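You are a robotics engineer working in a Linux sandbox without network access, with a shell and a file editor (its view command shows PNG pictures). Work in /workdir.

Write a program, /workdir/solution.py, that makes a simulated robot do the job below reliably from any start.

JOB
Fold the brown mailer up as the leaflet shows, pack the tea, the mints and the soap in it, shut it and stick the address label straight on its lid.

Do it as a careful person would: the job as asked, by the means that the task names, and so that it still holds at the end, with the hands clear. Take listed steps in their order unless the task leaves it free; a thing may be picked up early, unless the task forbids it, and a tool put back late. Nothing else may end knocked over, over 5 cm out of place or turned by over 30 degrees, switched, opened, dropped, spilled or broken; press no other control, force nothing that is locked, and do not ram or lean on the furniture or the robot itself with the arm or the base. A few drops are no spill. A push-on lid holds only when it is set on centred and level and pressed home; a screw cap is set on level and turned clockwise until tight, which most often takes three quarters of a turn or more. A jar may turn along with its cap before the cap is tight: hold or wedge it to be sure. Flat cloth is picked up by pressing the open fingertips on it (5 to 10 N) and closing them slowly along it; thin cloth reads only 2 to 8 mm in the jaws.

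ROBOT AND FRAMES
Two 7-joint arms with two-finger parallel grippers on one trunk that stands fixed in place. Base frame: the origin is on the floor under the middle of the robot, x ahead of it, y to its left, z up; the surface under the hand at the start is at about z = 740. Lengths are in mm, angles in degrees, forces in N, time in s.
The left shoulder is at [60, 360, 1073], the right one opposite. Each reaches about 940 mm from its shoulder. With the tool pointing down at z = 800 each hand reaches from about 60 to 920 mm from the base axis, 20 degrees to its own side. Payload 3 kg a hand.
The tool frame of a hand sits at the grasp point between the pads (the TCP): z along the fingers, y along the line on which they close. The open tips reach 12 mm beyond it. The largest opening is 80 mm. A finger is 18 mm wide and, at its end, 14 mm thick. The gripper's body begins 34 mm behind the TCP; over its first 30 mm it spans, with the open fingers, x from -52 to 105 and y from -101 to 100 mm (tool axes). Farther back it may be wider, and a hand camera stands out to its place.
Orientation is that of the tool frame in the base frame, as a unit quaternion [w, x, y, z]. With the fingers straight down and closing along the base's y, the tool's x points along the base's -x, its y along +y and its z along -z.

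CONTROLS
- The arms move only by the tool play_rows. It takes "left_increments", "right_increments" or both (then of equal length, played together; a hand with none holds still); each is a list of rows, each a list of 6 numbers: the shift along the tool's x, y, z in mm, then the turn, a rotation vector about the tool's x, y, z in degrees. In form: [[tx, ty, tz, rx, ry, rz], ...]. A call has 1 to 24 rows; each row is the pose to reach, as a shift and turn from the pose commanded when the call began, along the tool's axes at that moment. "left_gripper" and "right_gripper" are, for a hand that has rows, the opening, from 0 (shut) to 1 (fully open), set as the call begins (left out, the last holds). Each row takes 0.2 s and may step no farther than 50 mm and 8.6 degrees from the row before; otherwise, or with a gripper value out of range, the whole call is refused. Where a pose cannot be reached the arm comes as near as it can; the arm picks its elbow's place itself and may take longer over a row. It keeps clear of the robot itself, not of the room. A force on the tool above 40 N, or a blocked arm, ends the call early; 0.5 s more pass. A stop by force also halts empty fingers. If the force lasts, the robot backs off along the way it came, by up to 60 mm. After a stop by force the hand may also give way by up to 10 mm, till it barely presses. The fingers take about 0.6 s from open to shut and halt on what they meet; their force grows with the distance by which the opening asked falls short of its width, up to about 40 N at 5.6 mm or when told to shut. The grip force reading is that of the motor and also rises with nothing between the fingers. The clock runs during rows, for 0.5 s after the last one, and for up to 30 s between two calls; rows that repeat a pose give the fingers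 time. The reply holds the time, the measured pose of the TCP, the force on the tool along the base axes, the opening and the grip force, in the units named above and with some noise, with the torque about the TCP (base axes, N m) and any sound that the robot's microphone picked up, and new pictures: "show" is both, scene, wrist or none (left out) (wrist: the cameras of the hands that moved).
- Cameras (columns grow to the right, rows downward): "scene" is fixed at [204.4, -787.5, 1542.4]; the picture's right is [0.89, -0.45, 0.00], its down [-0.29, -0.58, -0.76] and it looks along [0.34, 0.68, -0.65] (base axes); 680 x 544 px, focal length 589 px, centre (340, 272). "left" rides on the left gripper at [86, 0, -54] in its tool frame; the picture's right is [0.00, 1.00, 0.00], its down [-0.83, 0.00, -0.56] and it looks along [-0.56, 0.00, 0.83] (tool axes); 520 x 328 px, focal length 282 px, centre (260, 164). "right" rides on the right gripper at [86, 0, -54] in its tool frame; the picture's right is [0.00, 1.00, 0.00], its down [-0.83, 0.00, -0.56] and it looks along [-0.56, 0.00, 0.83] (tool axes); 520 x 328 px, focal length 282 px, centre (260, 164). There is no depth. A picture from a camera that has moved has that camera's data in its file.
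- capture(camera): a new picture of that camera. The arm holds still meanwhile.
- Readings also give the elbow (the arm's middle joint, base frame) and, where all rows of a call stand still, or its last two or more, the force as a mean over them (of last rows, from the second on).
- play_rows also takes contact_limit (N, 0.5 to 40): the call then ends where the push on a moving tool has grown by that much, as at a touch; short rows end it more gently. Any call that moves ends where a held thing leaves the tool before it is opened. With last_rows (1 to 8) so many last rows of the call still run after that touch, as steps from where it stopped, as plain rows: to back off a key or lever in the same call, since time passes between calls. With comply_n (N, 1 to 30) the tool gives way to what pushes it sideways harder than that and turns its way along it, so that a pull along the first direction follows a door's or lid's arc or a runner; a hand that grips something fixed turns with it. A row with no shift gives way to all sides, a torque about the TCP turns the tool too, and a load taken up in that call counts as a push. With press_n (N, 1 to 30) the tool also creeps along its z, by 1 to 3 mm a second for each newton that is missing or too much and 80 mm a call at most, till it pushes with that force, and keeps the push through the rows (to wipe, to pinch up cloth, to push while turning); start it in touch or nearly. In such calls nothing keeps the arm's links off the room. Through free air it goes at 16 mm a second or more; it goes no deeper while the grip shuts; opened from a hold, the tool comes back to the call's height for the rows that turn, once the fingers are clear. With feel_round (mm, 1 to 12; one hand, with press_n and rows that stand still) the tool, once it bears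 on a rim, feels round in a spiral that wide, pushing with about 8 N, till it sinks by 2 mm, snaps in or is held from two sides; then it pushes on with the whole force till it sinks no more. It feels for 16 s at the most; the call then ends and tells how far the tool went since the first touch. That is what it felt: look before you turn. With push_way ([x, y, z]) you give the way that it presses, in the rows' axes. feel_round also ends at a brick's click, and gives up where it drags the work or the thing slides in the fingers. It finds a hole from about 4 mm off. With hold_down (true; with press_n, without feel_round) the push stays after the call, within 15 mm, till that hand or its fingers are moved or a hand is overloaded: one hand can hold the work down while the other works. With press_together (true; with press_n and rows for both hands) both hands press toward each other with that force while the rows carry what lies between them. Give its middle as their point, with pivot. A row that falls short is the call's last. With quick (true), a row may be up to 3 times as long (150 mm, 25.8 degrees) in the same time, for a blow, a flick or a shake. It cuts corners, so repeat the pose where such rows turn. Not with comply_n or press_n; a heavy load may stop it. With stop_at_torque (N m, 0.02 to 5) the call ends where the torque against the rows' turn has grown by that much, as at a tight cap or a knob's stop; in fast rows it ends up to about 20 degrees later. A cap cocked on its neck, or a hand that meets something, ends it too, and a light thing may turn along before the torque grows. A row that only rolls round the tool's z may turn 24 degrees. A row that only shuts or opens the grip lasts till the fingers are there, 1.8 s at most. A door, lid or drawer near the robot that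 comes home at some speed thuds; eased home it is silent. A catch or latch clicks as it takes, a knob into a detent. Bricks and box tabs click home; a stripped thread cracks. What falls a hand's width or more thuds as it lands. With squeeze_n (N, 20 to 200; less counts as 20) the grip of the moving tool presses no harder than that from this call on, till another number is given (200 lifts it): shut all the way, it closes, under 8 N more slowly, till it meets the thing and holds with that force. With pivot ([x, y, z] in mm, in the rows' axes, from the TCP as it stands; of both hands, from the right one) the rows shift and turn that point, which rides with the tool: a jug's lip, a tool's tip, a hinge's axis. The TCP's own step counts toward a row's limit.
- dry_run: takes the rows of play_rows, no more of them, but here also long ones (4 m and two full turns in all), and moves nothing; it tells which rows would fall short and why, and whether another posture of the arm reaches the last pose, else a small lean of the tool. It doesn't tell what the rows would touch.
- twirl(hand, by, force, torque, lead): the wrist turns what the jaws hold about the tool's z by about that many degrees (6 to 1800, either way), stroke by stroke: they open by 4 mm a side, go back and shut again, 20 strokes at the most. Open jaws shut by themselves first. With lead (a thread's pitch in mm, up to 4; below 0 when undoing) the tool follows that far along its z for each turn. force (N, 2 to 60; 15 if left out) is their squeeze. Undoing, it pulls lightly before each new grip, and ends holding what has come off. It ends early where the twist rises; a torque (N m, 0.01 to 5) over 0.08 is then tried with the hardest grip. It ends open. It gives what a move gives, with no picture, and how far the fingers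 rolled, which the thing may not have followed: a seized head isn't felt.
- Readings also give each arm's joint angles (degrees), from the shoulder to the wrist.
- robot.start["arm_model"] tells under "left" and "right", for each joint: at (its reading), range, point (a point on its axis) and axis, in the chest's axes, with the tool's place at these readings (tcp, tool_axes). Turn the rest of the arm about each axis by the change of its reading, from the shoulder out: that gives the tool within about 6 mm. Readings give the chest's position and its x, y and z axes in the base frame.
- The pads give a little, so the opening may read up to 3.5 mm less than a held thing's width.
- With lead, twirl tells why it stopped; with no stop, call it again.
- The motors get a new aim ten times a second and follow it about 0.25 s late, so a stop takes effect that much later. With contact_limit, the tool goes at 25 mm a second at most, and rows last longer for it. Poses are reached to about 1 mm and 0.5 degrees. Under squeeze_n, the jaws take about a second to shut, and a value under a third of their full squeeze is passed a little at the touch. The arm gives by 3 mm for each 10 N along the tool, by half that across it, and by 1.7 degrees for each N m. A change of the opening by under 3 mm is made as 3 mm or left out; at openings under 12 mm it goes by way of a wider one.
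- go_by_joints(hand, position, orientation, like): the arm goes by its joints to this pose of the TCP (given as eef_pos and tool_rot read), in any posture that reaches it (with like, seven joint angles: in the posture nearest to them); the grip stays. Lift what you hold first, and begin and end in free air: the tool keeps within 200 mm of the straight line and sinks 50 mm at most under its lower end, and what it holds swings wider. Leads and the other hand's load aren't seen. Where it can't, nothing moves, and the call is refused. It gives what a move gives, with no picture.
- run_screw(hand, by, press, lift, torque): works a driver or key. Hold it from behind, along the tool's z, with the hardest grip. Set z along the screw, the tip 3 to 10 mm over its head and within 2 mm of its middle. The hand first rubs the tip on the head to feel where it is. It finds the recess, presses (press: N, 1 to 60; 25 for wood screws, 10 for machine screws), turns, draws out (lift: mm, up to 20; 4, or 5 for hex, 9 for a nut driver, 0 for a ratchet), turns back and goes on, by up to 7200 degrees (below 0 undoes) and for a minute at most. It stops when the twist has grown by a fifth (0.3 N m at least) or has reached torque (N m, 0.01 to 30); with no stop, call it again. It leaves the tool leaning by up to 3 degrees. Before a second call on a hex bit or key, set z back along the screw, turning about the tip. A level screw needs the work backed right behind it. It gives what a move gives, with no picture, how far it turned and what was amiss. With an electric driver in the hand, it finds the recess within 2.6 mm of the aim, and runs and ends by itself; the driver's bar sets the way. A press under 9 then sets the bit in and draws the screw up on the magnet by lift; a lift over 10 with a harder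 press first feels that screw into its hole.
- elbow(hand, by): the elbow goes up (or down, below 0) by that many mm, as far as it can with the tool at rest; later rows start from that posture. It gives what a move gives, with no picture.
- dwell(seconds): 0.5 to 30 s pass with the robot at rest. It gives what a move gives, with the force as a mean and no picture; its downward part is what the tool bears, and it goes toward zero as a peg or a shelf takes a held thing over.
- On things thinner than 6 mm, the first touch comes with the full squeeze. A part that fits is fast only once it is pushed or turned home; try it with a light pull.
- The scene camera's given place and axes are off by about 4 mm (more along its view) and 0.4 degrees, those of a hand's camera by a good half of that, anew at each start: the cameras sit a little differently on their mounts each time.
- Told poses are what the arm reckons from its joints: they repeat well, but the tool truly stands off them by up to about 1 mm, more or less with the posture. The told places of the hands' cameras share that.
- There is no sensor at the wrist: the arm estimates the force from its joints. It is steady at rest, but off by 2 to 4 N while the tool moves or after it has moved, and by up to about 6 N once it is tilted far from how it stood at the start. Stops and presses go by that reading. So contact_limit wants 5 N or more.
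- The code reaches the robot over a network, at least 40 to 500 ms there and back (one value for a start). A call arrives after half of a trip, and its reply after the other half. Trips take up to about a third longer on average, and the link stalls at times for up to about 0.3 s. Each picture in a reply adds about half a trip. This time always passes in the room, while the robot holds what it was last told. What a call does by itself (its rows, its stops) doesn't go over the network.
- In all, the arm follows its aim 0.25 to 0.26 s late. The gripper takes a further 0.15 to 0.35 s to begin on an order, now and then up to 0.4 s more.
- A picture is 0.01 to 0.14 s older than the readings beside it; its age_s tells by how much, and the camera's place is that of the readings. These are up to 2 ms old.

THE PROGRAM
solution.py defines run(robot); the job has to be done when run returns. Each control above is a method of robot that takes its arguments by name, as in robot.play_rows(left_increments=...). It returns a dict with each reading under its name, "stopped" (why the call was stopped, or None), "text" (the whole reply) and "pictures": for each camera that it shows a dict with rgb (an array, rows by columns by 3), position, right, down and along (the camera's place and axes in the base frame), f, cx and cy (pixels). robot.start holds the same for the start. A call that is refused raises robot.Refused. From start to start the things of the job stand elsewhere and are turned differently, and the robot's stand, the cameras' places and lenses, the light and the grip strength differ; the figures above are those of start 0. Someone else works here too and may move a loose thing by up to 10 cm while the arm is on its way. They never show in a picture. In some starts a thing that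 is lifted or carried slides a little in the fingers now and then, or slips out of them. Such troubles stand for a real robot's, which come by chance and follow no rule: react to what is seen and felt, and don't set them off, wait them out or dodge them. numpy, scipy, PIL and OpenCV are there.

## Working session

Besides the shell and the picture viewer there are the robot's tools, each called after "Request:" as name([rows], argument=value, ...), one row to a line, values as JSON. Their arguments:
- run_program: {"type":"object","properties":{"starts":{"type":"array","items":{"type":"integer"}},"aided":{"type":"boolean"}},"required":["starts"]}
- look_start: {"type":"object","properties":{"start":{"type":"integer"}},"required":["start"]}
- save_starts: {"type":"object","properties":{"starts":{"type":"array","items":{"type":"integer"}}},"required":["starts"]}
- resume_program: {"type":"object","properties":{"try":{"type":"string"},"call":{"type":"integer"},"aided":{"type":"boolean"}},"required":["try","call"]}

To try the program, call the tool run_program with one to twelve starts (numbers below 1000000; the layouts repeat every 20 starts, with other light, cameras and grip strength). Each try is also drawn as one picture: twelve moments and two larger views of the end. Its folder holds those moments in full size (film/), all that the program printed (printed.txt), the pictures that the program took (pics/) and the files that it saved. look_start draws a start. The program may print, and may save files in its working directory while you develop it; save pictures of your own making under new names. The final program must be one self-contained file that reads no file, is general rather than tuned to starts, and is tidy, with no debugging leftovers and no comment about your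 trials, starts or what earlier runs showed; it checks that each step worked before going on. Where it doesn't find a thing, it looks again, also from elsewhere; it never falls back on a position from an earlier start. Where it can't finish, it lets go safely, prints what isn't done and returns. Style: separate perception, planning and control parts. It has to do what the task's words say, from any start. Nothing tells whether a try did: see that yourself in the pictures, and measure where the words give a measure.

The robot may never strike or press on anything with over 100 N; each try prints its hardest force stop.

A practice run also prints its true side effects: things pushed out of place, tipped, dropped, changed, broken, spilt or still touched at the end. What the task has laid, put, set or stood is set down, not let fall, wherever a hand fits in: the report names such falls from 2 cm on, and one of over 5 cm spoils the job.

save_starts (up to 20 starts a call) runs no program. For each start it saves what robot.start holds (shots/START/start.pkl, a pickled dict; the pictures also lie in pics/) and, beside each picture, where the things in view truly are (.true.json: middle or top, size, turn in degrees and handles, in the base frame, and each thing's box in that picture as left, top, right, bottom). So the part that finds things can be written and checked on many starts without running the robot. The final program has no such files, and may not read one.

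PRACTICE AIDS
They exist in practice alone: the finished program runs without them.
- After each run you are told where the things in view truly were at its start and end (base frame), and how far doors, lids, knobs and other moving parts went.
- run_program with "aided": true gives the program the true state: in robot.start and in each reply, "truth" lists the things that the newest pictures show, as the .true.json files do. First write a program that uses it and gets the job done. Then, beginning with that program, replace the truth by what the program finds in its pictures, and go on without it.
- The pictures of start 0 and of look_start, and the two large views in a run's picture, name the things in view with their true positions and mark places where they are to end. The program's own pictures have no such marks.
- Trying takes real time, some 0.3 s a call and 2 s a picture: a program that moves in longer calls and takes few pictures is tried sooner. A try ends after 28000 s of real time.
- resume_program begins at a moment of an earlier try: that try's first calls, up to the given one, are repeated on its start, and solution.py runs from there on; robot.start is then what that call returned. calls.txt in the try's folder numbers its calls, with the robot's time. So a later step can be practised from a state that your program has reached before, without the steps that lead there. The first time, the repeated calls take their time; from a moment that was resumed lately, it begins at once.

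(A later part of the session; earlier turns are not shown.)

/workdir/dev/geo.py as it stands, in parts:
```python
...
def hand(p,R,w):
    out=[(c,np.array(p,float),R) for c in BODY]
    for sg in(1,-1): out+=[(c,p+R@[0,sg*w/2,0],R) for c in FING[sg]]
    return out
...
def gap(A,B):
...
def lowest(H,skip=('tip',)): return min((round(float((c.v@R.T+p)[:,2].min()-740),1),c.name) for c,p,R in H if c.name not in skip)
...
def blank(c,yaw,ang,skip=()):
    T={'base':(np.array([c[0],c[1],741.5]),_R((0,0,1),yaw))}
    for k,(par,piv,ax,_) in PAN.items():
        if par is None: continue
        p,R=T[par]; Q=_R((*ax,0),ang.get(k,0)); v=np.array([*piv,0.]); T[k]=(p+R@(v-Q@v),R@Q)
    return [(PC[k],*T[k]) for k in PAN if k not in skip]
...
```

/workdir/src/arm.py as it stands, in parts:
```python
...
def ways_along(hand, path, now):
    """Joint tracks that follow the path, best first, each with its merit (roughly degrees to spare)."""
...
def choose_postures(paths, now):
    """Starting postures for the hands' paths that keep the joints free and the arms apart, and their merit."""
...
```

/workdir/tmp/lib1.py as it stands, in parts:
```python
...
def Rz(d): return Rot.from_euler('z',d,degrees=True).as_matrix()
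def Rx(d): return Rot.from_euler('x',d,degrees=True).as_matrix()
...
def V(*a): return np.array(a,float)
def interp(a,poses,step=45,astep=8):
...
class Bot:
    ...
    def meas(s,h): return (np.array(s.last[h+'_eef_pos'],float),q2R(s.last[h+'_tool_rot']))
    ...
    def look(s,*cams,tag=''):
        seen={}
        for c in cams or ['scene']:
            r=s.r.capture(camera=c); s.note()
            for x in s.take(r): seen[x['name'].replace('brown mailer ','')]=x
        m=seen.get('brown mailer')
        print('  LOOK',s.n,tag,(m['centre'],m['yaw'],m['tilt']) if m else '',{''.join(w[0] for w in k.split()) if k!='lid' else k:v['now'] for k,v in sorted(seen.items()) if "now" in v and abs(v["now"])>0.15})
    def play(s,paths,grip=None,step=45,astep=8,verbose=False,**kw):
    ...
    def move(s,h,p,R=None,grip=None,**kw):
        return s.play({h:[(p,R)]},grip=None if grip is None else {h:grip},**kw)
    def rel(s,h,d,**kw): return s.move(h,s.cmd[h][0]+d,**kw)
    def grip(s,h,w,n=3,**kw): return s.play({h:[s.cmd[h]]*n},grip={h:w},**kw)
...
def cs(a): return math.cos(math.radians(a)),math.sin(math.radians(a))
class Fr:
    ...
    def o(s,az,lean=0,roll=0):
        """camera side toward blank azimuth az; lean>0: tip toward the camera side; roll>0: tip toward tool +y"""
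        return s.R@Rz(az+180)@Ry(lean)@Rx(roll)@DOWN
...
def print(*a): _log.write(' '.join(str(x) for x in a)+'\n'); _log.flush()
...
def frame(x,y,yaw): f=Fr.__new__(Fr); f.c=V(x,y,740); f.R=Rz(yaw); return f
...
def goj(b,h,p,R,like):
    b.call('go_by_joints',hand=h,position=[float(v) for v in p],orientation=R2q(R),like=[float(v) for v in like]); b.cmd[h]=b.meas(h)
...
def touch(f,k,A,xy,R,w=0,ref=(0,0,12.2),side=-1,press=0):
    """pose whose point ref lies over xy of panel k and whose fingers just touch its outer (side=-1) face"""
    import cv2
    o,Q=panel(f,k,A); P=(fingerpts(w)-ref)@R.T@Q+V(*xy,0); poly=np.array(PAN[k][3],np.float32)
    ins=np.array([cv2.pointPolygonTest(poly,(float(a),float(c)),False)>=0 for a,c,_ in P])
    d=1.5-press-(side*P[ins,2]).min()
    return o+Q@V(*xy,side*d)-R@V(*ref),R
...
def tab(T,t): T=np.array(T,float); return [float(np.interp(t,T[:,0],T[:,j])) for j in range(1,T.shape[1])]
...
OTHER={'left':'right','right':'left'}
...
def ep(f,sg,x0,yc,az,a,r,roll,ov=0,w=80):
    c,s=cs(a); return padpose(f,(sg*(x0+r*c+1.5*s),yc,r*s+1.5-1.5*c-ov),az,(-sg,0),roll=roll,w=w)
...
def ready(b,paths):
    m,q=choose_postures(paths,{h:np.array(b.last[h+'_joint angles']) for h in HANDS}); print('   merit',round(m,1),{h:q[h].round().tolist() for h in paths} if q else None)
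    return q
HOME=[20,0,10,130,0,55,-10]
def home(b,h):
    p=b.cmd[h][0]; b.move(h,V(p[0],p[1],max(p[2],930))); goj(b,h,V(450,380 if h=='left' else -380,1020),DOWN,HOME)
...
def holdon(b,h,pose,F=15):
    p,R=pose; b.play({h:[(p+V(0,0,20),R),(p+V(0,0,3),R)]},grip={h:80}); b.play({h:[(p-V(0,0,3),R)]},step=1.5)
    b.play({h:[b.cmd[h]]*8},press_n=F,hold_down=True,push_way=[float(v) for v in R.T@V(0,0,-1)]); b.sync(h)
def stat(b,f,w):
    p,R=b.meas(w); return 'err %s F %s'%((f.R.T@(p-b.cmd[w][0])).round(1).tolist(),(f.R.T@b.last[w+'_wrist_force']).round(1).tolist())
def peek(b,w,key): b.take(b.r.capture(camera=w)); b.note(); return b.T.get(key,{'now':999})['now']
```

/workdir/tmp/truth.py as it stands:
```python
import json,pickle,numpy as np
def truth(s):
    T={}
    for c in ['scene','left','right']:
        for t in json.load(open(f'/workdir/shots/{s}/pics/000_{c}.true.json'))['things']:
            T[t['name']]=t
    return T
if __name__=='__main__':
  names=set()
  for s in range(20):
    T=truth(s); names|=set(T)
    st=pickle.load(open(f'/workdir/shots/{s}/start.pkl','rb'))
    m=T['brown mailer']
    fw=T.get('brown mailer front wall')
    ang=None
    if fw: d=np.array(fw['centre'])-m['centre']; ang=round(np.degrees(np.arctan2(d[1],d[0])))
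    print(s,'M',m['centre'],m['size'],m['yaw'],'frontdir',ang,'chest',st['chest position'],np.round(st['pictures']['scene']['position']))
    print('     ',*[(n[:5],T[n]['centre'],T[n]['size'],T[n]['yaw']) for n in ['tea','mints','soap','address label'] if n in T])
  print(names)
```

```bash
cd /workdir; cat dev/geo.py; cat dev/fake.py; cat dev/opt.py; ls tmp dev
```

```text
import numpy as np, math, cv2
from scipy.spatial import ConvexHull
from scipy.spatial.transform import Rotation as Rot
from kin import *
def _R(ax,d): return Rot.from_rotvec(np.array(ax,float)*d,degrees=True).as_matrix()
def boxv(x,y,z): return np.array([[a,b,c] for a in x for b in y for c in z],float)
class Convex:
    def __init__(s,name,v,sp=6):
        s.name=name; s.v=np.array(v,float); H=ConvexHull(s.v); s.eq=np.unique(H.equations.round(5),axis=0); s.tri=H.simplices; s.n=H.equations[:,:3]
        pts=[]
        for t in s.tri:
            a,b,c=s.v[t]; n=max(1,int(np.ceil(max(np.linalg.norm(b-a),np.linalg.norm(c-a),np.linalg.norm(c-b))/sp)))
            pts+=[a+(b-a)*i/n+(c-a)*j/n for i in range(n+1) for j in range(n+1-i)]
        pts=np.array(pts); _,i=np.unique((pts/(sp*0.6)).round(),axis=0,return_index=True); s.pts=np.vstack([s.v,pts[i]])
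    def sdf(s,P): return (P@s.eq[:,:3].T+s.eq[:,3]).max(1)
cyl=lambda r,z0,z1,n=12:[[r*math.cos(2*math.pi*i/n),r*math.sin(2*math.pi*i/n),z] for i in range(n) for z in(z0,z1)]
BODY=[Convex('body',np.vstack([boxv((-17,17),(-92,92),(-34,)),boxv((-21,21),(-102,102),(-44,)),boxv((-24,24),(-100,100),(-100,)),boxv((-32,32),(-30,30),(-100,))]),8),
      Convex('lamp',boxv((-52,-20),(-18,18),(-44,-82))),
      Convex('cam',boxv((-12,12),(-13,13),(-12,12))@_R((0,1,0),-34).T+(90,0,-63)),
      Convex('bracket',np.vstack([boxv((25,),(-5,5),(-98,-88)),boxv((82,),(-5,5),(-77,-67))])),
      Convex('link7',cyl(46,-100,-165),12),
      Convex('cable',boxv((-8,8),(-104,104),(-100,-122)),10)]
def _fing(sg): return [Convex('tip',boxv((-8.8,8.8),(0,sg*14.2),(-5,12.2)),2.5),
     Convex('shank',np.vstack([boxv((-8.8,8.8),(sg*8,sg*14.5),(-5,)),boxv((-10.5,10.5),(sg*12,sg*26),(-22,-34))]),4)]
FING={1:_fing(1),-1:_fing(-1)}
def hand(p,R,w):
    out=[(c,np.array(p,float),R) for c in BODY]
    for sg in(1,-1): out+=[(c,p+R@[0,sg*w/2,0],R) for c in FING[sg]]
    return out
def capsules(h,r):
    F=frames('right',r); mir=np.array([1,1 if h=='right' else -1,1]); P=lambda i,*v:(F[i-1]@[*v,1])[:3]*mir
    return [('l1',P(1,0,0,-333),P(1,0,0,-50),62),('l2',P(2,0,0,-60),P(2,0,0,60),62),('l3',P(3,0,0,-220),P(3,0,0,-70),62),('l4',P(4,0,0,-60),P(4,0,0,60),62),
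      ('l5a',P(5,0,0,-310),P(5,0,0,-210),60),('l5b',P(5,0,80,-200),P(5,0,85,-40),30),('l5c',P(5,0,75,0),P(5,0,76,0),52),('l6',P(6,0,0,-70),P(6,0,0,10),52),('l7',P(7,0,0,-45),P(7,0,0,60),46),('l7b',P(7,35,35,82),P(7,45,45,82),26)]
def segd(a,b,c,d):
    t=np.linspace(0,1,12)[:,None]; return ptseg(a+(b-a)*t,c,d).min()
def ptseg(P,c,d):
    u=d-c; t=np.clip((P-c)@u/max(u@u,1e-9),0,1); return np.linalg.norm(P-c-t[:,None]*u,axis=1)
def world(part): c,p,R=part; return c.pts@R.T+p
def gap(A,B):
    best=(1e9,'','')
    for a in A:
        Pa=None
        for b in B:
            ca=a[0].v.mean(0); cb=b[0].v.mean(0)
            lb=np.linalg.norm(a[2]@ca+a[1]-b[2]@cb-b[1])-np.linalg.norm(a[0].v-ca,axis=1).max()-np.linalg.norm(b[0].v-cb,axis=1).max()
            if lb>best[0]: continue
            if Pa is None: Pa=world(a)
            d=min(b[0].sdf((Pa-b[1])@b[2]).min(),a[0].sdf((world(b)-a[1])@a[2]).min())
            if d<best[0]: best=(d,a[0].name,b[0].name)
    return (round(float(best[0]),1),)+best[1:]
def armgap(rl,rr,wl=80,wr=80):
    CL,CR=capsules('left',rl),capsules('right',rr); FL,FR=frames('left',rl)[7],frames('right',rr)[7]
    HL,HR=hand(FL[:3,3],FL[:3,:3],wl),hand(FR[:3,3],FR[:3,:3],wr)
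    o=[gap(HL,HR)]
    o+=[(segd(a[1],a[2],b[1],b[2])-a[3]-b[3],a[0],b[0]) for a in CL[2:] for b in CR[2:]]
    for H,C,f in((HL,CR,1),(HR,CL,-1)):
        for x in H:
            P=world(x)
            o+=[(ptseg(P,c[1],c[2]).min()-c[3],)+(x[0].name,c[0])[::f] for c in C[4:]]
    m=min(o); return (round(float(m[0]),1),)+m[1:]
def lowest(H,skip=('tip',)): return min((round(float((c.v@R.T+p)[:,2].min()-740),1),c.name) for c,p,R in H if c.name not in skip)
# ---- blank
def prism(name,poly): return Convex(name,[[x,y,z] for x,y in poly for z in(-1.5,1.5)],4)
def rectp(x0,x1,y0,y1): return [(x0,y0),(x1,y0),(x1,y1),(x0,y1)]
PAN={'base':(None,None,None,rectp(-103,103,-61.5,61.5)),
 'fw':('base',(0,-61.5),(-1,0),rectp(-101,101,-126.7,-61.5)),'bw':('base',(0,61.5),(1,0),rectp(-101,101,61.5,126.6)),
 'lid':('bw',(0,126.6),(1,0),rectp(-93,93,126.6,246)),'tf':('lid',(0,246.1),(1,0),[(-87.3,246),(87.3,246),(87.3,285),(82,298),(68,304),(-68,304),(-82,298),(-87.3,285)])}
for k,sg in(('r',1),('l',-1)):
    m=lambda P,sy=1:[(sg*x,sy*y) for x,y in P]; ax=(0,-sg)
    ear=[(101,65),(154,65),(157.5,68.5),(157.5,109),(133,123),(101,125)]
    PAN[k+'fe']=('fw',(sg*99.9,0),ax,m(ear,-1)); PAN[k+'be']=('bw',(sg*99.9,0),ax,m(ear))
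    PAN[k+'ow']=('base',(sg*103.2,0),ax,m(rectp(103.2,168.3,-63,63))); PAN[k+'wt']=(k+'ow',(sg*168.3,0),ax,m(rectp(168.3,175,-59.3,59.3)))
    PAN[k+'iw']=(k+'wt',(sg*175,0),ax,m([(175,-59),(238.3,-56.3),(238.3,56.3),(175,59)]))
    PAN[k+'lw']=('lid',(sg*92,0),ax,m([(93,129.5),(100,129.5),(112,135),(125,146),(137,161),(148,179),(148,220),(93,239)]))
PC={k:prism(k,v[3]) for k,v in PAN.items()}
def blank(c,yaw,ang,skip=()):
    T={'base':(np.array([c[0],c[1],741.5]),_R((0,0,1),yaw))}
    for k,(par,piv,ax,_) in PAN.items():
        if par is None: continue
        p,R=T[par]; Q=_R((*ax,0),ang.get(k,0)); v=np.array([*piv,0.]); T[k]=(p+R@(v-Q@v),R@Q)
    return [(PC[k],*T[k]) for k in PAN if k not in skip]
def render(groups,caps=(),views=((200,25),),centre=(450,0,790),scale=1.5,size=(640,480)):
    ims=[]
    for az,el in views:
        d=-np.array([math.cos(math.radians(el))*math.cos(math.radians(az)),math.cos(math.radians(el))*math.sin(math.radians(az)),math.sin(math.radians(el))])
        rt=np.array([-math.sin(math.radians(az)),math.cos(math.radians(az)),0]); dn=np.cross(d,rt); M=np.array([rt,dn,d])
        im=np.full((size[1],size[0],3),235,np.uint8); zb=np.full(size[::-1],1e9)
        def tri(v,col):
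            q=(v-centre)@M.T; u=q[:,:2]*scale+np.array(size)/2
            x0,y0=np.maximum(np.floor(u.min(0)).astype(int),0); x1,y1=np.minimum(np.ceil(u.max(0)).astype(int)+1,size)
            if x0>=x1 or y0>=y1: return
            A=np.column_stack([u,np.ones(3)])
            if abs(np.linalg.det(A))<1e-6: return
            X,Y=np.meshgrid(np.arange(x0,x1),np.arange(y0,y1)); B=np.stack([X,Y,X*0+1],-1)@np.linalg.inv(A)
            z=B@q[:,2]; m=(B.min(-1)>=-1e-6)&(z<zb[y0:y1,x0:x1]); zb[y0:y1,x0:x1][m]=z[m]; im[y0:y1,x0:x1][m]=col
        L=-d+0.5*rt-0.8*dn; L/=np.linalg.norm(L)
        for parts,col in groups:
            for c,p,R in parts:
                for t,n in zip(c.tri,c.n):
                    if (R@n)@d<0: tri(c.v[t]@R.T+p,np.array(col)*(0.6+0.4*((R@n)@L)))
        for (nm,a,b,r),col in caps:
            sp=np.array([[math.cos(e)*math.cos(t),math.cos(e)*math.sin(t),math.sin(e)] for e in np.linspace(-1.3,1.3,5) for t in np.linspace(0,6.28,9)[:-1]])*r
            v=np.vstack([a+sp,b+sp]); H=ConvexHull(v)
            for t,n in zip(H.simplices,H.equations[:,:3]):
                if n@d<0: tri(v[t],np.array(col)*(0.6+0.4*(n@L)))
        e=(np.abs(np.diff(zb,axis=0,prepend=zb[:1]))>6)|(np.abs(np.diff(zb,axis=1,prepend=zb[:,:1]))>6); im[e]=im[e]//3
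        ims.append(im)
    return np.hstack(ims)
"""Kinematic stand-in for the robot: checks reach and clearances of a program offline."""
import sys,pickle; sys.path+=['/workdir/dev','/workdir/tmp']
from geo import *
def R2q(R): x,y,z,w=Rot.from_matrix(R).as_quat(); return [w,x,y,z]
class Fake:
    Refused=Exception
    def __init__(s,start=None,joints=None,quiet=False):
        st=pickle.load(open(f'/workdir/shots/{start}/start.pkl','rb'))
        s.j={h:np.array(joints[h] if joints else st[h+'_joint angles']) for h in('left','right')}; s.w={'left':80,'right':80}; s.n=0; s.hist=[]; s.bad=[]; s.quiet=quiet
        s.start=s.reply()
        from truth import truth
        T=truth(start); s.start['truth']=list(T.values()); s.obst=[]
        for t in T.values():
            if t['name']=='label feeder':
                Q=Rot.from_euler('z',t['yaw'],degrees=True).as_matrix(); s.obst=[(Convex('feeder',boxv((-62,62),(-62,62),(0,77)),10),np.array([*t['centre'][:2],740.]),Q)]
    def reply(s):
        r={'stopped':None,'text':'','time':0,'pictures':{}}
        for h in s.j:
            F=frames(h,s.j[h])[7]; r.update({h+'_eef_pos':F[:3,3].round(1).tolist(),h+'_tool_rot':R2q(F[:3,:3]),h+'_wrist_force':[0,0,0],h+'_torque':[0,0,0],h+'_grip_width':s.w[h],h+'_grip_force':0,h+'_joint angles':s.j[h].round(1).tolist()})
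        return r
    def go_by_joints(s,hand,position,orientation,like=None):
        s.n+=1; w,x,y,z=orientation; s.j[hand],ep,ea=ik(hand,s.j[hand] if like is None else like,np.array(position),Rot.from_quat([x,y,z,w]).as_matrix(),it=200); return s.reply()
    def capture(s,camera): s.n+=1; return {'truth':[],'pictures':{}}
    def dwell(s,seconds): s.n+=1; return s.reply()
    def play_rows(s,**a):
        s.n+=1; H=[h for h in s.j if h+'_increments' in a]; F0={h:frames(h,s.j[h])[7] for h in H}; worst=(1e9,); low=(1e9,); short=0
        for h in H:
            if h+'_gripper' in a: s.w[h]=a[h+'_gripper']*80
        N=len(a[H[0]+'_increments'])
        for i in range(N):
            for h in H:
                row=np.array(a[h+'_increments'][i]); p=F0[h][:3,3]+F0[h][:3,:3]@row[:3]; R=F0[h][:3,:3]@Rot.from_rotvec(row[3:],degrees=True).as_matrix()
                s.j[h],ep,ea=ik(h,s.j[h],p,R); short=max(short,ep,ea); low=min(low,lowest(hand(p,R,s.w[h]))+(h,))
                if s.obst and (i%3==2 or i==N-1) and p[2]<900: worst=min(worst,gap(hand(p,R,s.w[h]),s.obst))
            if i%3==2 or i==N-1: worst=min(worst,armgap(s.j['left'],s.j['right'],s.w['left'],s.w['right']))
        s.hist.append(({h:s.j[h].copy() for h in s.j},dict(s.w)))
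        marg={h:np.minimum(s.j[h]-LO,HI-s.j[h]) for h in H}
        if worst[0]<25 or low[0]<4 or short>0.5 or min(m.min() for m in marg.values())<4:
            s.bad.append((min(worst[0],low[0]*4,-short*10 if short>0.5 else 99,min(m.min() for m in marg.values())*4),f'[call {s.n}] gap {worst} low {low} short {short:.1f} '+str({h[0]:s.j[h].round().astype(int).tolist() for h in H})))
        return s.reply()
    def show(s,k,c,yaw,ang,out='/workdir/tmp/a.png',**kw):
        j,w=s.hist[k]; G=[(blank(c,yaw,ang),(200,150,90))]; C=[]
        for h,col in(('left',(120,160,255)),('right',(255,130,130))):
            F=frames(h,j[h])[7]; G.append((hand(F[:3,3],F[:3,:3],w[h]),col)); C+=[(x,col) for x in capsules(h,j[h])[4:]]
        cv2.imwrite(out,render(G,C,centre=(c[0],c[1],830),**kw)[...,::-1])
if __name__=='__main__':
    import importlib.util,io,contextlib
    sp=importlib.util.spec_from_file_location('sol','/workdir/solution.py'); m=importlib.util.module_from_spec(sp); sp.loader.exec_module(m)
    f=Fake(int(sys.argv[1]))
    if getattr(m,'RESUME',None):
        f.n=m.RESUME[0]
        for h in f.j:
            p,R=map(np.array,m.RESUME[1][h]); j=m.RESUME[2][h] if len(m.RESUME)>2 else f.j[h]; f.j[h]=ik(h,np.array(j),p,R,it=300)[0]
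        f.start=dict(f.reply(),truth=f.start['truth'])
    with contextlib.redirect_stdout(io.StringIO()): m.run(f)
    print('calls',f.n,'flagged',len(f.bad)); [print(t) for _,t in sorted(f.bad)[:4]]
    if len(sys.argv)>2: exec(sys.argv[2])
import sys,os; sys.path+=['/workdir/dev','/workdir/tmp']
os.chdir('/tmp'); import builtins; exec(open('/workdir/tmp/lib1.py').read()); print=builtins.print; os.chdir('/workdir')
import geo
def clear(f,A,p,R,w,contact=(),others=()):
    B=geo.blank(f.c,math.degrees(math.atan2(f.R[1,0],f.R[0,0])),A); H=geo.hand(p,R,w)
    body,fing=H[:6],H[6:]
    o=[geo.gap(body,B),geo.gap(fing,[x for x in B if x[0].name not in contact]),geo.lowest(H)]
    for O in others: o.append(geo.gap(H,O))
    return min(o)
def descend(knots,X,steps,score,samples,iters=8,lo=None,hi=None,smooth=None):
    X=np.array(X,float); steps=np.array(steps,float)
    val=lambda X,t:score(t,[np.interp(t,knots,X[:,j]) for j in range(X.shape[1])])
    def cost(X,i):
        a,c=knots[max(i-1,0)],knots[min(i+1,len(knots)-1)]
        v=np.array([val(X,t)[0] for t in samples if a<=t<=c])
        return np.exp(-v/4).sum()+(0 if smooth is None else ((np.diff(X,axis=0)*smooth)**2/np.diff(knots)[:,None]).sum())
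    for it in range(iters):
        for i in range(len(knots)):
            c0=cost(X,i)
            for j in np.nonzero(steps)[0]:
                for sg in(1,-1):
                    Y=X.copy(); Y[i,j]+=sg*steps[j]
                    if lo is not None: Y=np.clip(Y,lo,hi)
                    if (Y==X).all(): continue
                    c=cost(Y,i)
                    if c<c0: X,c0=Y,c; break
        if it%3==2: steps/=2
    for k,x in zip(knots,X): print(k,x.round(1).tolist())
    print([(t,)+val(X,t) for t in samples]); return X
dev:
fake.py
geo.py
kin.py
opt.py

tmp:
a.png
b.png
body.py
body2.py
lay.py
lib0.py
lib1.py
mont.py
rect.py
s1.py
sc0.png
sc12.png
sc18.png
sc6.png
t2.py
t3.py
t4.py
t5.py
truth.py
```

View /workdir/start0/pics/000_scene.png

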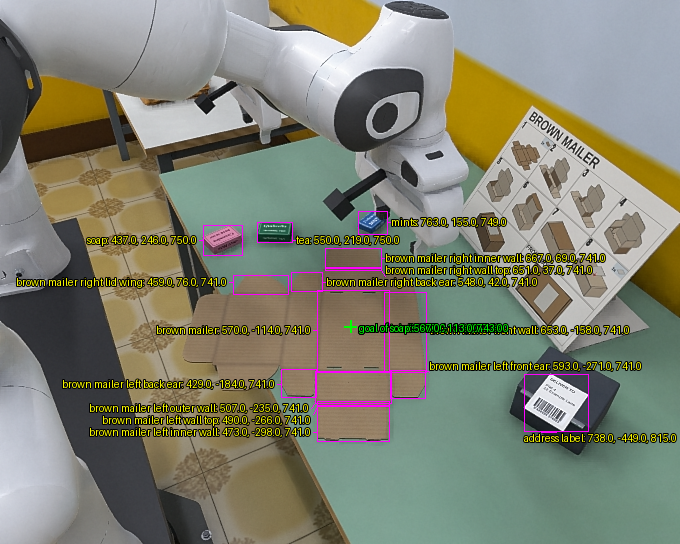

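```bash
cd /workdir
cat >> tmp/lib1.py <<'E'
def opF(b,f,sg,x0,L,yc,az,key,hxy,pre=2.8,top=176,hl=-20):
    w='right' if sg>0 else 'left'; h=OTHER[w]; e=lambda *a,**k:ep(f,sg,x0,yc,az,*a,**k)
    RH=f.o(-az,hl); H=lambda z:touch(f,'base',{},(0,0),RH,80,side=1,press=-z); H0=H; H=lambda z:(H0(z)[0]+f.R@V(*hxy,0),RH); p,R=e(0,L+6,2.5)
    ro=lambda a:np.interp(a,[0,45,60,110],[2.5,36,36,3]); E=lambda a,r:e(a,r-np.interp(a,[45,75],[0,10]),ro(a),ov=-.5)
    q=ready(b,{h:[H(170),H(0)],w:[(p+V(0,0,190),R),(p,R)]+[E(a,L) for a in range(0,177,8)]})
    goj(b,h,*H(170),q[h]); holdon(b,h,H(0),18)
    goj(b,w,p+V(0,0,190),R,q[w]); b.play({w:[(p+V(0,0,20),R),(p+V(0,0,4),R)]},grip={w:80})
    b.play({w:[(p-V(0,0,.3),R),(e(0,L-2,2.5)[0]-V(0,0,.3),R)]},step=1.5); print(key,stat(b,f,w))
    r=L-2+sg*(f.R.T@(b.meas(w)[0]-b.cmd[w][0]))[0]-pre; r=min(max(r,L-7),L); b.move(w,e(0,r,2.5)[0]-V(0,0,.3),step=1.5); print('  r',round(r,1),stat(b,f,w))
    for A in (list(range(0,19,3))+list(range(22,47,4)),list(range(52,top-3,6))+[top]):
        b.play({w:[E(a,r) for a in A]}); s=stat(b,f,w); now=peek(b,w,key); print('  ',b.n,A[-1],'=>',now,s)
        if now<A[-1]-15: raise RuntimeError('slip')
    b.play({w:[e(a,r-10,3) for a in range(top-10,69,-10)]})
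    b.rel(w,V(0,0,100)); b.look(tag='rest'); home(b,w); home(b,h)
def earpin(f,sg,be,ps,lean,off=(0,0),u=43,v=46):
    c,s=cs(be); C,S=cs(be+ps); R=f.o(-90,lean)
    return f.p(sg*99.9,61.5-123*c-u*C+v*S+off[0],1.5+123*s+u*S+v*C+off[1])-R@V(0,0,3.6),R
def earang(f,pose,u=43,v=46):
    p,R=pose; _,y,z=f.R.T@(p+R@V(0,0,3.6)-f.c)-V(0,61.5,1.5); l=math.hypot(u,v); D=math.hypot(y,z)
    k=math.degrees(math.acos(np.clip((D*D-123**2-l*l)/(2*123*l),-1,1)))
    return round(math.degrees(math.atan2(z,-y)-math.atan2(l*cs(k)[1],123+l*cs(k)[0])),1),round(k-math.degrees(math.atan2(v,u)),1)
def roofpose(f,h,X=0,be=88,ps=88,dz=0,w=36,d=26.5):
    R=f.R@Rx(180-be-ps)@f.R.T@f.o(0 if h=='right' else 180); c,s=cs(be); C,S=cs(be+ps)
    return f.p(X,61.5-123*c-d*C-1.5*S,1.5+123*s+d*S-1.5*C+dz)-R@V(0,0,12.2),R
def wk(f,sg,o,d,z,lean,w,yaw=0):
    """pose with the middle of the inner finger's tip face at (o,d,z); o outward from the side crease"""
    R=f.R@Rz(sg*yaw)@f.R.T@f.o(-90,lean); t=1 if R[:,1]@f.R@V(-sg,0,0)>0 else -1
    return f.p(sg*(103.2+o),61.5+d,z)-R@V(0,t*(w/2+7.1),12.2),R
E
cat > tmp/t6.py <<'E'
exec(open('/workdir/dev/opt.py').read()); exec(open('/workdir/src/arm.py').read())
from truth import truth
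T=truth(9); print({k:(v['centre'],v.get('yaw')) for k,v in T.items() if 'mailer ' not in k})
now={h:np.array(HOME,float) for h in HANDS}
for y0 in(-80,0,80):
  for xh in(380,420,460,500,540):
    f=frame(xh-61.5,y0,-90); out=[]
    lift=[earpin(f,-1,be,ps,l) for be,ps,l in((0,0,0),(25,0,0),(50,0,0),(76,10,0),(80,25,10))]; fin=[earpin(f,-1,85,55,35),earpin(f,-1,88,88,65)]
    RH=f.o(-90,45); H=touch(f,'bw',{},(10,97),RH,80,side=1)
    out.append(choose_postures({'left':lift,'right':[H]},now)[0])
    out.append(choose_postures({'left':lift+fin},now)[0])
    for sg,w,h in((-1,'left','right'),(1,'right','left')):
        W=[wk(f,sg,120,-12,100,0,52),wk(f,sg,90,80,100,0,52),wk(f,sg,10,125,100,40,52),wk(f,sg,10,125,65,65,52),wk(f,sg,-55,80,60,65,52),wk(f,sg,-15,40,55,65,10)]
        out.append(choose_postures({w:W,h:[roofpose(f,h)]},now)[0])
    print(y0,xh,np.round(out,1))
E
time python tmp/t6.py
```

```text
{'brown mailer': ([424.0, -83.0, 741.0], -100.0), 'tea': ([649.0, 225.0, 750.0], 138.0), 'mints': ([349.0, 289.0, 749.0], -126.0), 'soap': ([568.0, 356.0, 750.0], -34.0), 'address label': ([539.0, -387.0, 815.0], -125.0), 'label feeder': ([573.0, -411.0, 777.0], -125.0)}
-80 380 [ 5.5 -1.1  9.3  0.6]
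-80 420 [-1.9 -3.6 15.6  7.8]
-80 460 [ -3.7  -2.2 -99.   15.1]
-80 500 [ -5.4  -3.1 -99.  -99. ]
-80 540 [ -5.2 -99.  -99.  -99. ]
0 380 [0.4 0.5 3.5 3.5]
0 420 [ 1.1  4.9 10.2 10.2]
0 460 [-1.1  9.5  2.3  2.3]
0 500 [ -3.5  14.3 -99.  -99. ]
0 540 [ -6.2  12.5 -99.  -99. ]
80 380 [-99.  -99.    0.6   9.3]
80 420 [-4.1 -4.1  7.8 15.6]
80 460 [  0.5   1.6  15.1 -99. ]
80 500 [ -2.9   7.5 -99.  -99. ]
80 540 [-99.   13.3 -99.  -99. ]
real	0m6.189s
user	0m6.086s
sys	0m0.116s
```

```bash
cd /workdir; cat > tmp/t6.py <<'E'
exec(open('/workdir/dev/opt.py').read()); exec(open('/workdir/src/arm.py').read())
now={h:np.array(HOME,float) for h in HANDS}
def roof(f,sg): return roofpose(f,'right' if sg<0 else 'left')
for yaw in (-90,-60,-30,0,45,90):
  for xh in(380,440,500,560,620):
    row=''
    for yh in(-80,0,80):
      f=frame(0,0,yaw); f.c=V(xh,yh,740)-f.R@V(0,61.5,0); best=(-99,'')
      RH=f.o(-90,45); H=touch(f,'bw',{},(0,97),RH,80,side=1); lm={}; wm={}
      for w in HANDS:
        for sg in(-1,1):
          for l0 in(0,):
            lift=[earpin(f,sg,be,ps,l) for be,ps,l in((0,0,0),(25,0,0),(50,0,0),(76,10,0),(80,25,10))]; fin=[earpin(f,sg,85,55,35),earpin(f,sg,88,88,65)]
            lm[w,sg]=min(choose_postures({w:lift,OTHER[w]:[H]},now)[0],choose_postures({w:lift+fin},now)[0])
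          W=[wk(f,sg,120,-12,100,0,52),wk(f,sg,90,80,100,0,52),wk(f,sg,10,125,100,40,52),wk(f,sg,10,125,65,65,52),wk(f,sg,-55,80,60,65,52),wk(f,sg,-15,40,55,65,10)]
          wm[w,sg]=choose_postures({w:W,OTHER[w]:[roof(f,sg)]},now)[0]
      a=max(lm,key=lm.get); s=[max(HANDS,key=lambda w:wm[w,sg]) for sg in(-1,1)]
      row+=f' | {a[0][0]}{a[1]:+d} {lm[a]:4.0f} {s[0][0]}{wm[s[0],-1]:4.0f} {s[1][0]}{wm[s[1],1]:4.0f}'
    print(yaw,xh,row)
E
time python tmp/t6.py
```

```text
-90 380  | l-1   -3 l   9 r   1 | l-1    0 l   4 r   4 | r+1   -3 l   1 r   9
-90 440  | r+1   -1 l -99 r  11 | r+1   -3 l  14 r  14 | l-1   -1 l  11 l -99
-90 500  | r+1   -4 l -99 l -99 | l-1   -6 l -99 l -99 | l-1   -4 l -99 l -99
-90 560  | l-1  -99 l -99 l -99 | l-1  -99 l -99 l -99 | l-1  -99 l -99 l -99
-90 620  | l-1  -99 l -99 l -99 | l-1  -99 l -99 l -99 | l-1  -99 l -99 l -99
-60 380  | r+1   -5 l  -4 r  13 | r+1    2 l -99 l -19 | l-1   -9 l -99 l  -9
-60 440  | r+1    4 l   5 l -99 | r+1   10 l  -4 l -99 | l-1  -15 l -99 l -19
-60 500  | l-1  -13 l  13 l -99 | l-1  -14 l   5 l -99 | l-1  -99 l   0 l -99
-60 560  | l-1  -29 l  21 l -99 | l-1  -99 l  14 l -99 | l-1  -99 l  11 l -99
-60 620  | l-1  -99 l -99 l -99 | l-1  -99 l -99 l -99 | l-1  -99 l -99 l -99
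-30 380  | l-1  -10 l  -0 l -24 | r-1   -5 l -99 l -19 | l+1  -27 l -99 l -14
-30 440  | r+1  -12 l   3 l -99 | l-1  -16 l  -4 l -26 | l-1  -18 l -99 l -21
-30 500  | l-1  -22 l   8 l -99 | l-1  -17 l   2 l -99 | l-1  -99 l  -7 l -27
-30 560  | l-1  -20 l  18 l -99 | l-1  -99 l  11 l -99 | l-1  -99 l   2 l -99
-30 620  | l-1  -99 l  20 l -99 | l-1  -99 l  18 l -99 | l-1  -99 l  12 l -99
0 380  | r-1   -8 r  -7 l -18 | r-1    1 r   7 l -11 | r-1   10 l -99 l  -6
0 440  | r-1    2 r  -3 l -22 | r-1   -1 r  10 l -19 | r-1  -14 l  -8 l -13
0 500  | r-1  -10 r   3 l -99 | r-1  -13 r  13 l -22 | l-1  -22 l  -5 l -24
0 560  | r-1  -23 r   8 l -99 | r-1  -27 l  12 l -99 | l-1  -99 l   6 l -99
0 620  | r-1  -27 l  10 l -99 | l-1  -31 l  18 l -99 | l-1  -99 l  15 l -99
45 380  | r-1    3 l  -7 r -14 | r-1   -6 l  -5 r -26 | l-1  -99 r  -2 l  -7
45 440  | r-1    4 l  -7 r -24 | r-1   -4 r  -6 r -30 | r-1   -8 r   5 l  -8
45 500  | r-1    3 r  -4 r -28 | r-1   -0 r   3 l -25 | r-1  -18 r  12 l -15
45 560  | r-1    6 r   6 l -99 | r-1  -10 r  13 l -99 | l+1  -10 r  19 l -26
45 620  | r-1   -2 r  15 l -99 | r-1  -23 r  19 l -99 | r-1  -32 r  21 l -26
90 380  | r-1   -3 l -12 l   0 | l+1    6 l  -9 r  -9 | l+1   -3 r   0 r -12
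90 440  | r-1   -1 l -13 l   7 | r-1    8 r  -5 l  -5 | l+1   -1 r   7 r -13
90 500  | r-1    3 l -99 l  12 | r-1   15 r  -0 l  -0 | l+1    3 r  12 l -99
90 560  | r-1    4 r  -4 l  17 | r-1   16 r   7 l   7 | l+1    4 r  17 l  -4
90 620  | r-1    6 r  -4 l  15 | l+1   14 r   6 l   6 | l+1    6 r  15 l  -4
real	1m17.270s
user	1m17.216s
sys	0m0.052s
```

```bash
cd /workdir; cat > tmp/t6.py <<'E'
exec(open('/workdir/dev/opt.py').read()); exec(open('/workdir/src/arm.py').read())
now={h:np.array(HOME,float) for h in HANDS}
f=frame(430-61.5,0,-90)
S=((0,0,0),(25,0,-5),(50,0,-10),(76,10,-10),(80,25,0)); lift=[earpin(f,-1,*s) for s in S]; fin=[earpin(f,-1,85,55,35),earpin(f,-1,88,88,65)]
for P in (lift,lift+fin):
  for m,way,balls in ways_along('left',P,now['left'])[:3]: print(round(m,1),way[0].round(),way[-1].round())
res=[]
E={k:90 for k in('lfe','rfe','lbe','rbe')}
def lying(f,A):
    B=geo.blank(f.c,math.degrees(math.atan2(f.R[1,0],f.R[0,0])),A); Q=f.R@Rx(-A['bw'])@f.R.T; c=f.p(0,61.5,1.5)
    return [(k,c+Q@(p-c),Q@R) for k,p,R in B]
B=lying(f,dict(E,bw=80,fw=25))
for az in(-90,90):
 for lean in(30,38,45):
  for yaw in(0,20,40,60):
   for x in(0,25):
    for w in(0,80):
      R=f.R@Rx(-lean)@Rz(yaw)@f.R.T@f.o(az)
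      if w and yaw: continue
      H=touch(f,'bw',{},(x,97),R,w,side=1); G=geo.hand(*H,w)
      c=min(geo.gap(G[:6],B),geo.gap(G[6:],[b for b in B if b[0].name!='bw']),geo.lowest(G,('tip','shank')),geo.gap(G,geo.hand(*lift[-1],3)))
      if c[0]>4: res.append((round(choose_postures({'left':lift,'right':[H]},now)[0],1),c,az,lean,yaw,x,w))
for r in sorted(res)[::-1][:14]: print(r)
E
time python tmp/t6.py
```

```text
5.2 [ 48.   8.   3. 167.  -5.   5.  55.] [ 44.   6. -11. 141.   2.  33.  31.]
4.7 [ 36.   9.  11. 166. -18.   5.  65.] [ 22.   6.  10. 141.  -2.  33.  34.]
3.7 [ 63.   9.  -8. 166.  13.   5.  43.] [ 68.   7. -35. 141.   7.  33.  28.]
5.2 [ 48.   8.   3. 167.  -5.   5.  55.] [ 27.  50.  -5.  88.  24. 106.  13.]
4.7 [ 36.   9.  11. 166. -18.   5.  65.] [ 13.  50.  11.  88.  15. 103.  21.]
3.7 [ 63.   9.  -8. 166.  13.   5.  43.] [ 40.  52. -22.  87.  33. 110.   7.]
(np.float64(5.5), (7.7, 'body', 'rbe'), 90, 30, 20, 25, 0)
(np.float64(5.5), (7.0, 'body', 'rlw'), -90, 45, 20, 25, 0)
(np.float64(5.5), (6.7, 'body', 'lbe'), -90, 45, 20, 0, 0)
(np.float64(5.5), (4.4, 'body', 'rbe'), -90, 45, 0, 25, 80)
(np.float64(5.5), (4.4, 'body', 'rbe'), -90, 45, 0, 25, 0)
(np.float64(5.4), (10.2, 'body', 'rbe'), -90, 38, 20, 25, 0)
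(np.float64(5.4), (7.0, 'body', 'base'), 90, 30, 40, 25, 0)
(np.float64(4.9), (6.3, 'body', 'lbe'), -90, 45, 0, 0, 80)
(np.float64(4.9), (6.3, 'body', 'lbe'), -90, 45, 0, 0, 0)
(np.float64(-3.6), (4.5, 'body', 'lbe'), -90, 38, 20, 0, 0)
real	0m3.517s
user	0m3.563s
sys	0m0.096s
```

```bash
cd /workdir; ./mk 047 61 <<'E'
def run(robot):
    b=Bot(robot); f=frame(460.7,-40.4,-95.3)
    opF(b,f,1,99.9,57.6,-92,-90,'right front ear',(-25,10))
    opF(b,f,-1,99.9,57.6,-92,-90,'left front ear',(25,10))
    g=frame(430-61.5,0,-90); w='left'; h='right'
    S=((0,0,0),(25,0,-5),(50,0,-10),(76,10,-10),(80,25,0)); lift=[earpin(g,-1,*s) for s in S]; fin=[earpin(g,-1,85,55,35),earpin(g,-1,88,88,65)]
    p,R=earpin(f,-1,0,0,0); RH=g.o(-90,45); H=touch(g,'bw',{},(0,98),RH,80,side=1)
    q=ready(b,{w:[(p+V(0,0,150),R),(p,R)]+lift+fin})
    goj(b,w,p+V(0,0,150),R,q[w]); b.play({w:[(p+V(0,0,40),R),(p,R)]},grip={w:30},step=20); b.grip(w,0,n=5,verbose=True)
    b.play({w:[lift[0]]},step=12,astep=3,verbose=True); b.look(tag='dragged')
    up=lambda P,z:(P[0]+V(0,0,z),P[1])
    q=ready(b,{h:[up(H,110),H]}); goj(b,h,*up(H,110),q[h]); holdon(b,h,H,22); print('holder',stat(b,g,h))
    T=[(0,0,0,0),(25,25,0,-5),(50,50,0,-10),(86,76,10,-10),(105,80,25,0),(140,85,55,35),(176,88,88,65)]
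    for A in (range(1,16,2),range(18,51,4),range(54,87,4),range(90,106,3)):
        b.play({w:[earpin(g,-1,*tab(T,t)) for t in A]}); print(b.n,tab(T,A[-1]),earang(g,b.meas(w)),stat(b,g,w),stat(b,g,h)); b.look()
    b.play({h:[(b.cmd[h][0]+V(0,0,15),RH),(b.cmd[h][0]+V(80,-60,110),RH)]},step=15); print(b.n,earang(g,b.meas(w)),stat(b,g,w)); home(b,h); b.look()
    for A in (range(108,141,4),range(144,177,4)):
        b.play({w:[earpin(g,-1,*tab(T,t),off=(0,-4)) for t in A]}); print(b.n,tab(T,A[-1]),earang(g,b.meas(w)),stat(b,g,w)); b.look()
E
sed -i "s/if now<A\[-1\]-15: raise/if now<A[-1]-15 and b.last['time']: raise/" tmp/lib1.py solution.py; python dev/fake.py 9; grep -v LOOK log.txt | grep merit
```

```text
calls 124 flagged 10
[call 115] gap (-3.5, 'lamp', 'l5c') low (160.9, 'shank', 'left') short 0.0 {'l': [41, 6, -8, 141, 2, 33, 32]}
[call 117] gap (14.7, 'body', 'cam') low (24.2, 'lamp', 'right') short 0.0 {'r': [30, 46, -6, 80, 21, 96, 18]}
[call 72] gap (16.3, 'lamp', 'lamp') low (22.9, 'shank', 'right') short 0.0 {'r': [55, 24, -5, 147, 27, 8, 28]}
[call 91] gap (16.4, 'lamp', 'lamp') low (22.9, 'shank', 'left') short 0.0 {'l': [72, 29, -16, 137, 37, 16, 16]}
   merit 6.8 {'left': [-23.0, 55.0, 76.0, 107.0, -40.0, 77.0, -118.0], 'right': [57.0, -23.0, -26.0, 162.0, -13.0, 38.0, 48.0]}
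   merit 15.4 {'right': [-41.0, 49.0, 79.0, 121.0, -36.0, 70.0, -115.0], 'left': [79.0, -14.0, -41.0, 152.0, -12.0, 38.0, 42.0]}
   merit 6.0 {'left': [39.0, -9.0, 5.0, 151.0, 1.0, 38.0, 37.0]}
   merit 24.2 {'right': [36.0, 38.0, -4.0, 94.0, 24.0, 88.0, 22.0]}
```

```bash
cd /workdir; ./mk 047 61 <<'E'
def run(robot):
    b=Bot(robot); f=frame(460.7,-40.4,-95.3)
    opF(b,f,1,99.9,57.6,-92,-90,'right front ear',(-25,10))
    opF(b,f,-1,99.9,57.6,-92,-90,'left front ear',(25,10))
    g=frame(430-61.5,0,-90); w='left'; h='right'; up=lambda P,z:(P[0]+V(0,0,z),P[1])
    T=[(0,0,0,0),(25,25,0,-5),(50,50,0,-10),(80,75,5,-12),(96,80,16,-12),(140,85,55,30),(176,88,88,65)]; lift=[earpin(g,-1,*t[1:]) for t in T]
    p,R=earpin(f,-1,0,0,0); RH=g.o(-90,45); H=touch(g,'bw',{},(0,98),RH,80,side=1)
    q=ready(b,{w:[(p+V(0,0,150),R),(p,R)]+lift[:5],h:[up(H,110),H]})
    goj(b,w,p+V(0,0,150),R,q[w]); b.play({w:[(p+V(0,0,40),R),(p,R)]},grip={w:30},step=20); b.grip(w,0,n=5,verbose=True)
    b.play({w:[lift[0]]},step=12,astep=3,verbose=True); b.look(tag='dragged')
    goj(b,h,*up(H,110),q[h]); holdon(b,h,H,22); print('holder',stat(b,g,h))
    for A in (range(1,16,2),range(18,51,4),range(54,97,3)):
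        b.play({w:[earpin(g,-1,*tab(T,t)) for t in A]}); print(b.n,tab(T,A[-1]),earang(g,b.meas(w)),stat(b,g,w),stat(b,g,h)); b.look()
    b.play({h:[(b.cmd[h][0]+V(10,0,15),RH),(b.cmd[h][0]+V(70,-60,90),RH)]},step=15); print(b.n,earang(g,b.meas(w)),stat(b,g,w)); home(b,h); b.look()
    for A in (range(100,141,4),range(144,177,4)):
        b.play({w:[earpin(g,-1,*tab(T,t),off=(0,-4)) for t in A]}); print(b.n,tab(T,A[-1]),earang(g,b.meas(w)),stat(b,g,w)); b.look()
E
python dev/fake.py 9; grep -v LOOK log.txt | grep merit
```

```text
calls 122 flagged 9
[call 113] gap (10.1, 'lamp', 'l5c') low (167.2, 'shank', 'left') short 0.0 {'l': [41, 2, -8, 148, -18, 21, 49]}
[call 72] gap (16.3, 'lamp', 'lamp') low (22.9, 'shank', 'right') short 0.0 {'r': [55, 24, -5, 147, 27, 8, 28]}
[call 91] gap (16.4, 'lamp', 'lamp') low (22.9, 'shank', 'left') short 0.0 {'l': [72, 29, -16, 137, 37, 16, 16]}
[call 77] gap (16.7, 'l5c', 'body') low (192.2, 'shank', 'right') short 0.0 {'r': [61, -14, -23, 157, -5, 33, 49]}
   merit 6.8 {'left': [-23.0, 55.0, 76.0, 107.0, -40.0, 77.0, -118.0], 'right': [57.0, -23.0, -26.0, 162.0, -13.0, 38.0, 48.0]}
   merit 15.4 {'right': [-41.0, 49.0, 79.0, 121.0, -36.0, 70.0, -115.0], 'left': [79.0, -14.0, -41.0, 152.0, -12.0, 38.0, 42.0]}
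   merit 6.0 {'left': [39.0, -9.0, 5.0, 151.0, 1.0, 38.0, 37.0], 'right': [36.0, 38.0, -4.0, 94.0, 24.0, 88.0, 22.0]}
```

Request:
resume_program(try="047_start9", call=61, aided=true)

```text
start 9: the program crashed; ended at 128 s after 10 calls; force stops 0; side effects: wo box is still touched; picture: runs/048_start9/film.png
truly, at the start (base frame, mm): brown mailer middle [424.0, -83.0, 741.0], turned -100.0 degrees; tea middle [649.0, 225.0, 750.0], turned 138.0 degrees; brown mailer inside top [428.0, -83.0, 743.0], turned -100.0 degrees; mints middle [349.0, 289.0, 749.0], turned -126.0 degrees; soap middle [568.0, 356.0, 750.0], turned -34.0 degrees; address label middle [539.0, -387.0, 815.0], turned -125.0 degrees; brown mailer left inner wall middle [460.0, 121.0, 741.0], turned to 0.0 degrees (shut 90.0, open 0.0); brown mailer left wall top middle [453.0, 87.0, 741.0], turned to 0.0 degrees (shut 90.0, open 0.0); brown mailer left outer wall middle [447.0, 51.0, 741.0], turned to 0.0 degrees (shut 90.0, open 0.0); brown mailer left back ear middle [537.0, 27.0, 741.0], turned to 0.0 degrees (shut 90.0, open 0.0); brown mailer right lid wing middle [588.0, -229.0, 741.0], turned to 0.0 degrees (shut 90.0, open 0.0); brown mailer left front ear middle [354.0, 59.0, 741.0], turned to -0.0 degrees (shut 90.0, open 0.0); brown mailer lid middle [607.0, -115.0, 741.0], turned to -0.0 degrees (shut 90.0, open 0.0); brown mailer tuck flap middle [695.0, -130.0, 741.0], turned to -0.0 degrees (shut 90.0, open 0.0); label feeder middle [573.0, -411.0, 777.0], turned -125.0 degrees; brown mailer right back ear middle [493.0, -224.0, 741.0], turned to 0.0 degrees (shut 90.0, open 0.0)
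truly, at the end (base frame, mm): brown mailer middle [462.0, -41.0, 741.0], turned -95.0 degrees; tea middle [649.0, 225.0, 750.0], turned 138.0 degrees; brown mailer inside top [466.0, -42.0, 743.0], turned -95.0 degrees; mints middle [349.0, 289.0, 749.0], turned -126.0 degrees; soap middle [568.0, 356.0, 750.0], turned -34.0 degrees; address label middle [539.0, -387.0, 815.0], turned -125.0 degrees; brown mailer right front ear middle [358.0, -160.0, 742.0], turned to 0.0 degrees (shut 90.0, open 0.0); brown mailer back wall middle [556.0, -50.0, 742.0], turned to 0.0 degrees (shut 90.0, open 0.0); brown mailer left back ear middle [564.0, 49.0, 769.0], turned to 90.4 degrees (shut 90.0, open 0.0); brown mailer front wall middle [369.0, -33.0, 742.0], turned to 0.0 degrees (shut 90.0, open 0.0); brown mailer left outer wall middle [475.0, 94.0, 742.0], turned to 0.0 degrees (shut 90.0, open 0.0); brown mailer right outer wall middle [449.0, -177.0, 742.0], turned to 0.0 degrees (shut 90.0, open 0.0); brown mailer right wall top middle [446.0, -213.0, 742.0], turned to -0.0 degrees (shut 90.0, open 0.0); brown mailer right back ear middle [545.0, -150.0, 769.0], turned to 89.7 degrees (shut 90.0, open 0.0); brown mailer left wall top middle [478.0, 130.0, 742.0], turned to -0.0 degrees (shut 90.0, open 0.0); brown mailer left front ear middle [382.0, 94.0, 742.0], turned to 0.0 degrees (shut 90.0, open 0.0)
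truly, parts that move: brown mailer left inner wall turns from 90 (shut) to 0 (open) degrees: 0 at the start, 0 to 0 on the way, -0 at the end; brown mailer left wall top turns from 90 (shut) to 0 (open) degrees: 0 at the start, 0 to 0 on the way, -0 at the end; brown mailer left outer wall turns from 90 (shut) to 0 (open) degrees: 0 at the start, 0 to 0 on the way, 0 at the end; brown mailer left back ear turns from 90 (shut) to 0 (open) degrees: 0 at the start, 0 to 172 on the way, 90.4 at the end; brown mailer right lid wing turns from 90 (shut) to 0 (open) degrees: 0 at the start, 0 to 0.1 on the way, 0.1 at the end; brown mailer left front ear turns from 90 (shut) to 0 (open) degrees: -0 at the start, -0 to -0 on the way, 0 at the end; brown mailer lid turns from 90 (shut) to 0 (open) degrees: -0 at the start, -0 to -0 on the way, 0 at the end; brown mailer tuck flap turns from 90 (shut) to 0 (open) degrees: -0 at the start, -0 to -0 on the way, -0 at the end
Traceback (most recent call last):
  File "solution.py", line 354, in run
    opF(b,f,1,99.9,57.6,-92,-90,'right front ear',(-25,10))
    ~~~^^^^^^^^^^^^^^^^^^^^^^^^^^^^^^^^^^^^^^^^^^^^^^^^^^^^
  File "solution.py", line 334, in opF
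    if now<A[-1]-15 and b.last['time']: raise RuntimeError('slip')
                                        ^^^^^^^^^^^^^^^^^^^^^^^^^^
RuntimeError: slip
```

```bash
cd /workdir; cat runs/048*/log.txt; ls runs/048*/pics
```

```text
   merit 6.8 {'left': [-23.0, 55.0, 76.0, 107.0, -40.0, 77.0, -118.0], 'right': [57.0, -23.0, -26.0, 162.0, -13.0, 38.0, 48.0]}
right front ear err [2.8, -0.3, 0.3] F [3.7, -2.6, 6.5]
  r 55.6 err [2.8, -0.3, 0.3] F [3.2, -2.4, 6.3]
   71 46 => 0.0 err [0.3, -0.0, 0.0] F [0.4, 0.0, -0.6]
092_right.json
092_right.png
```

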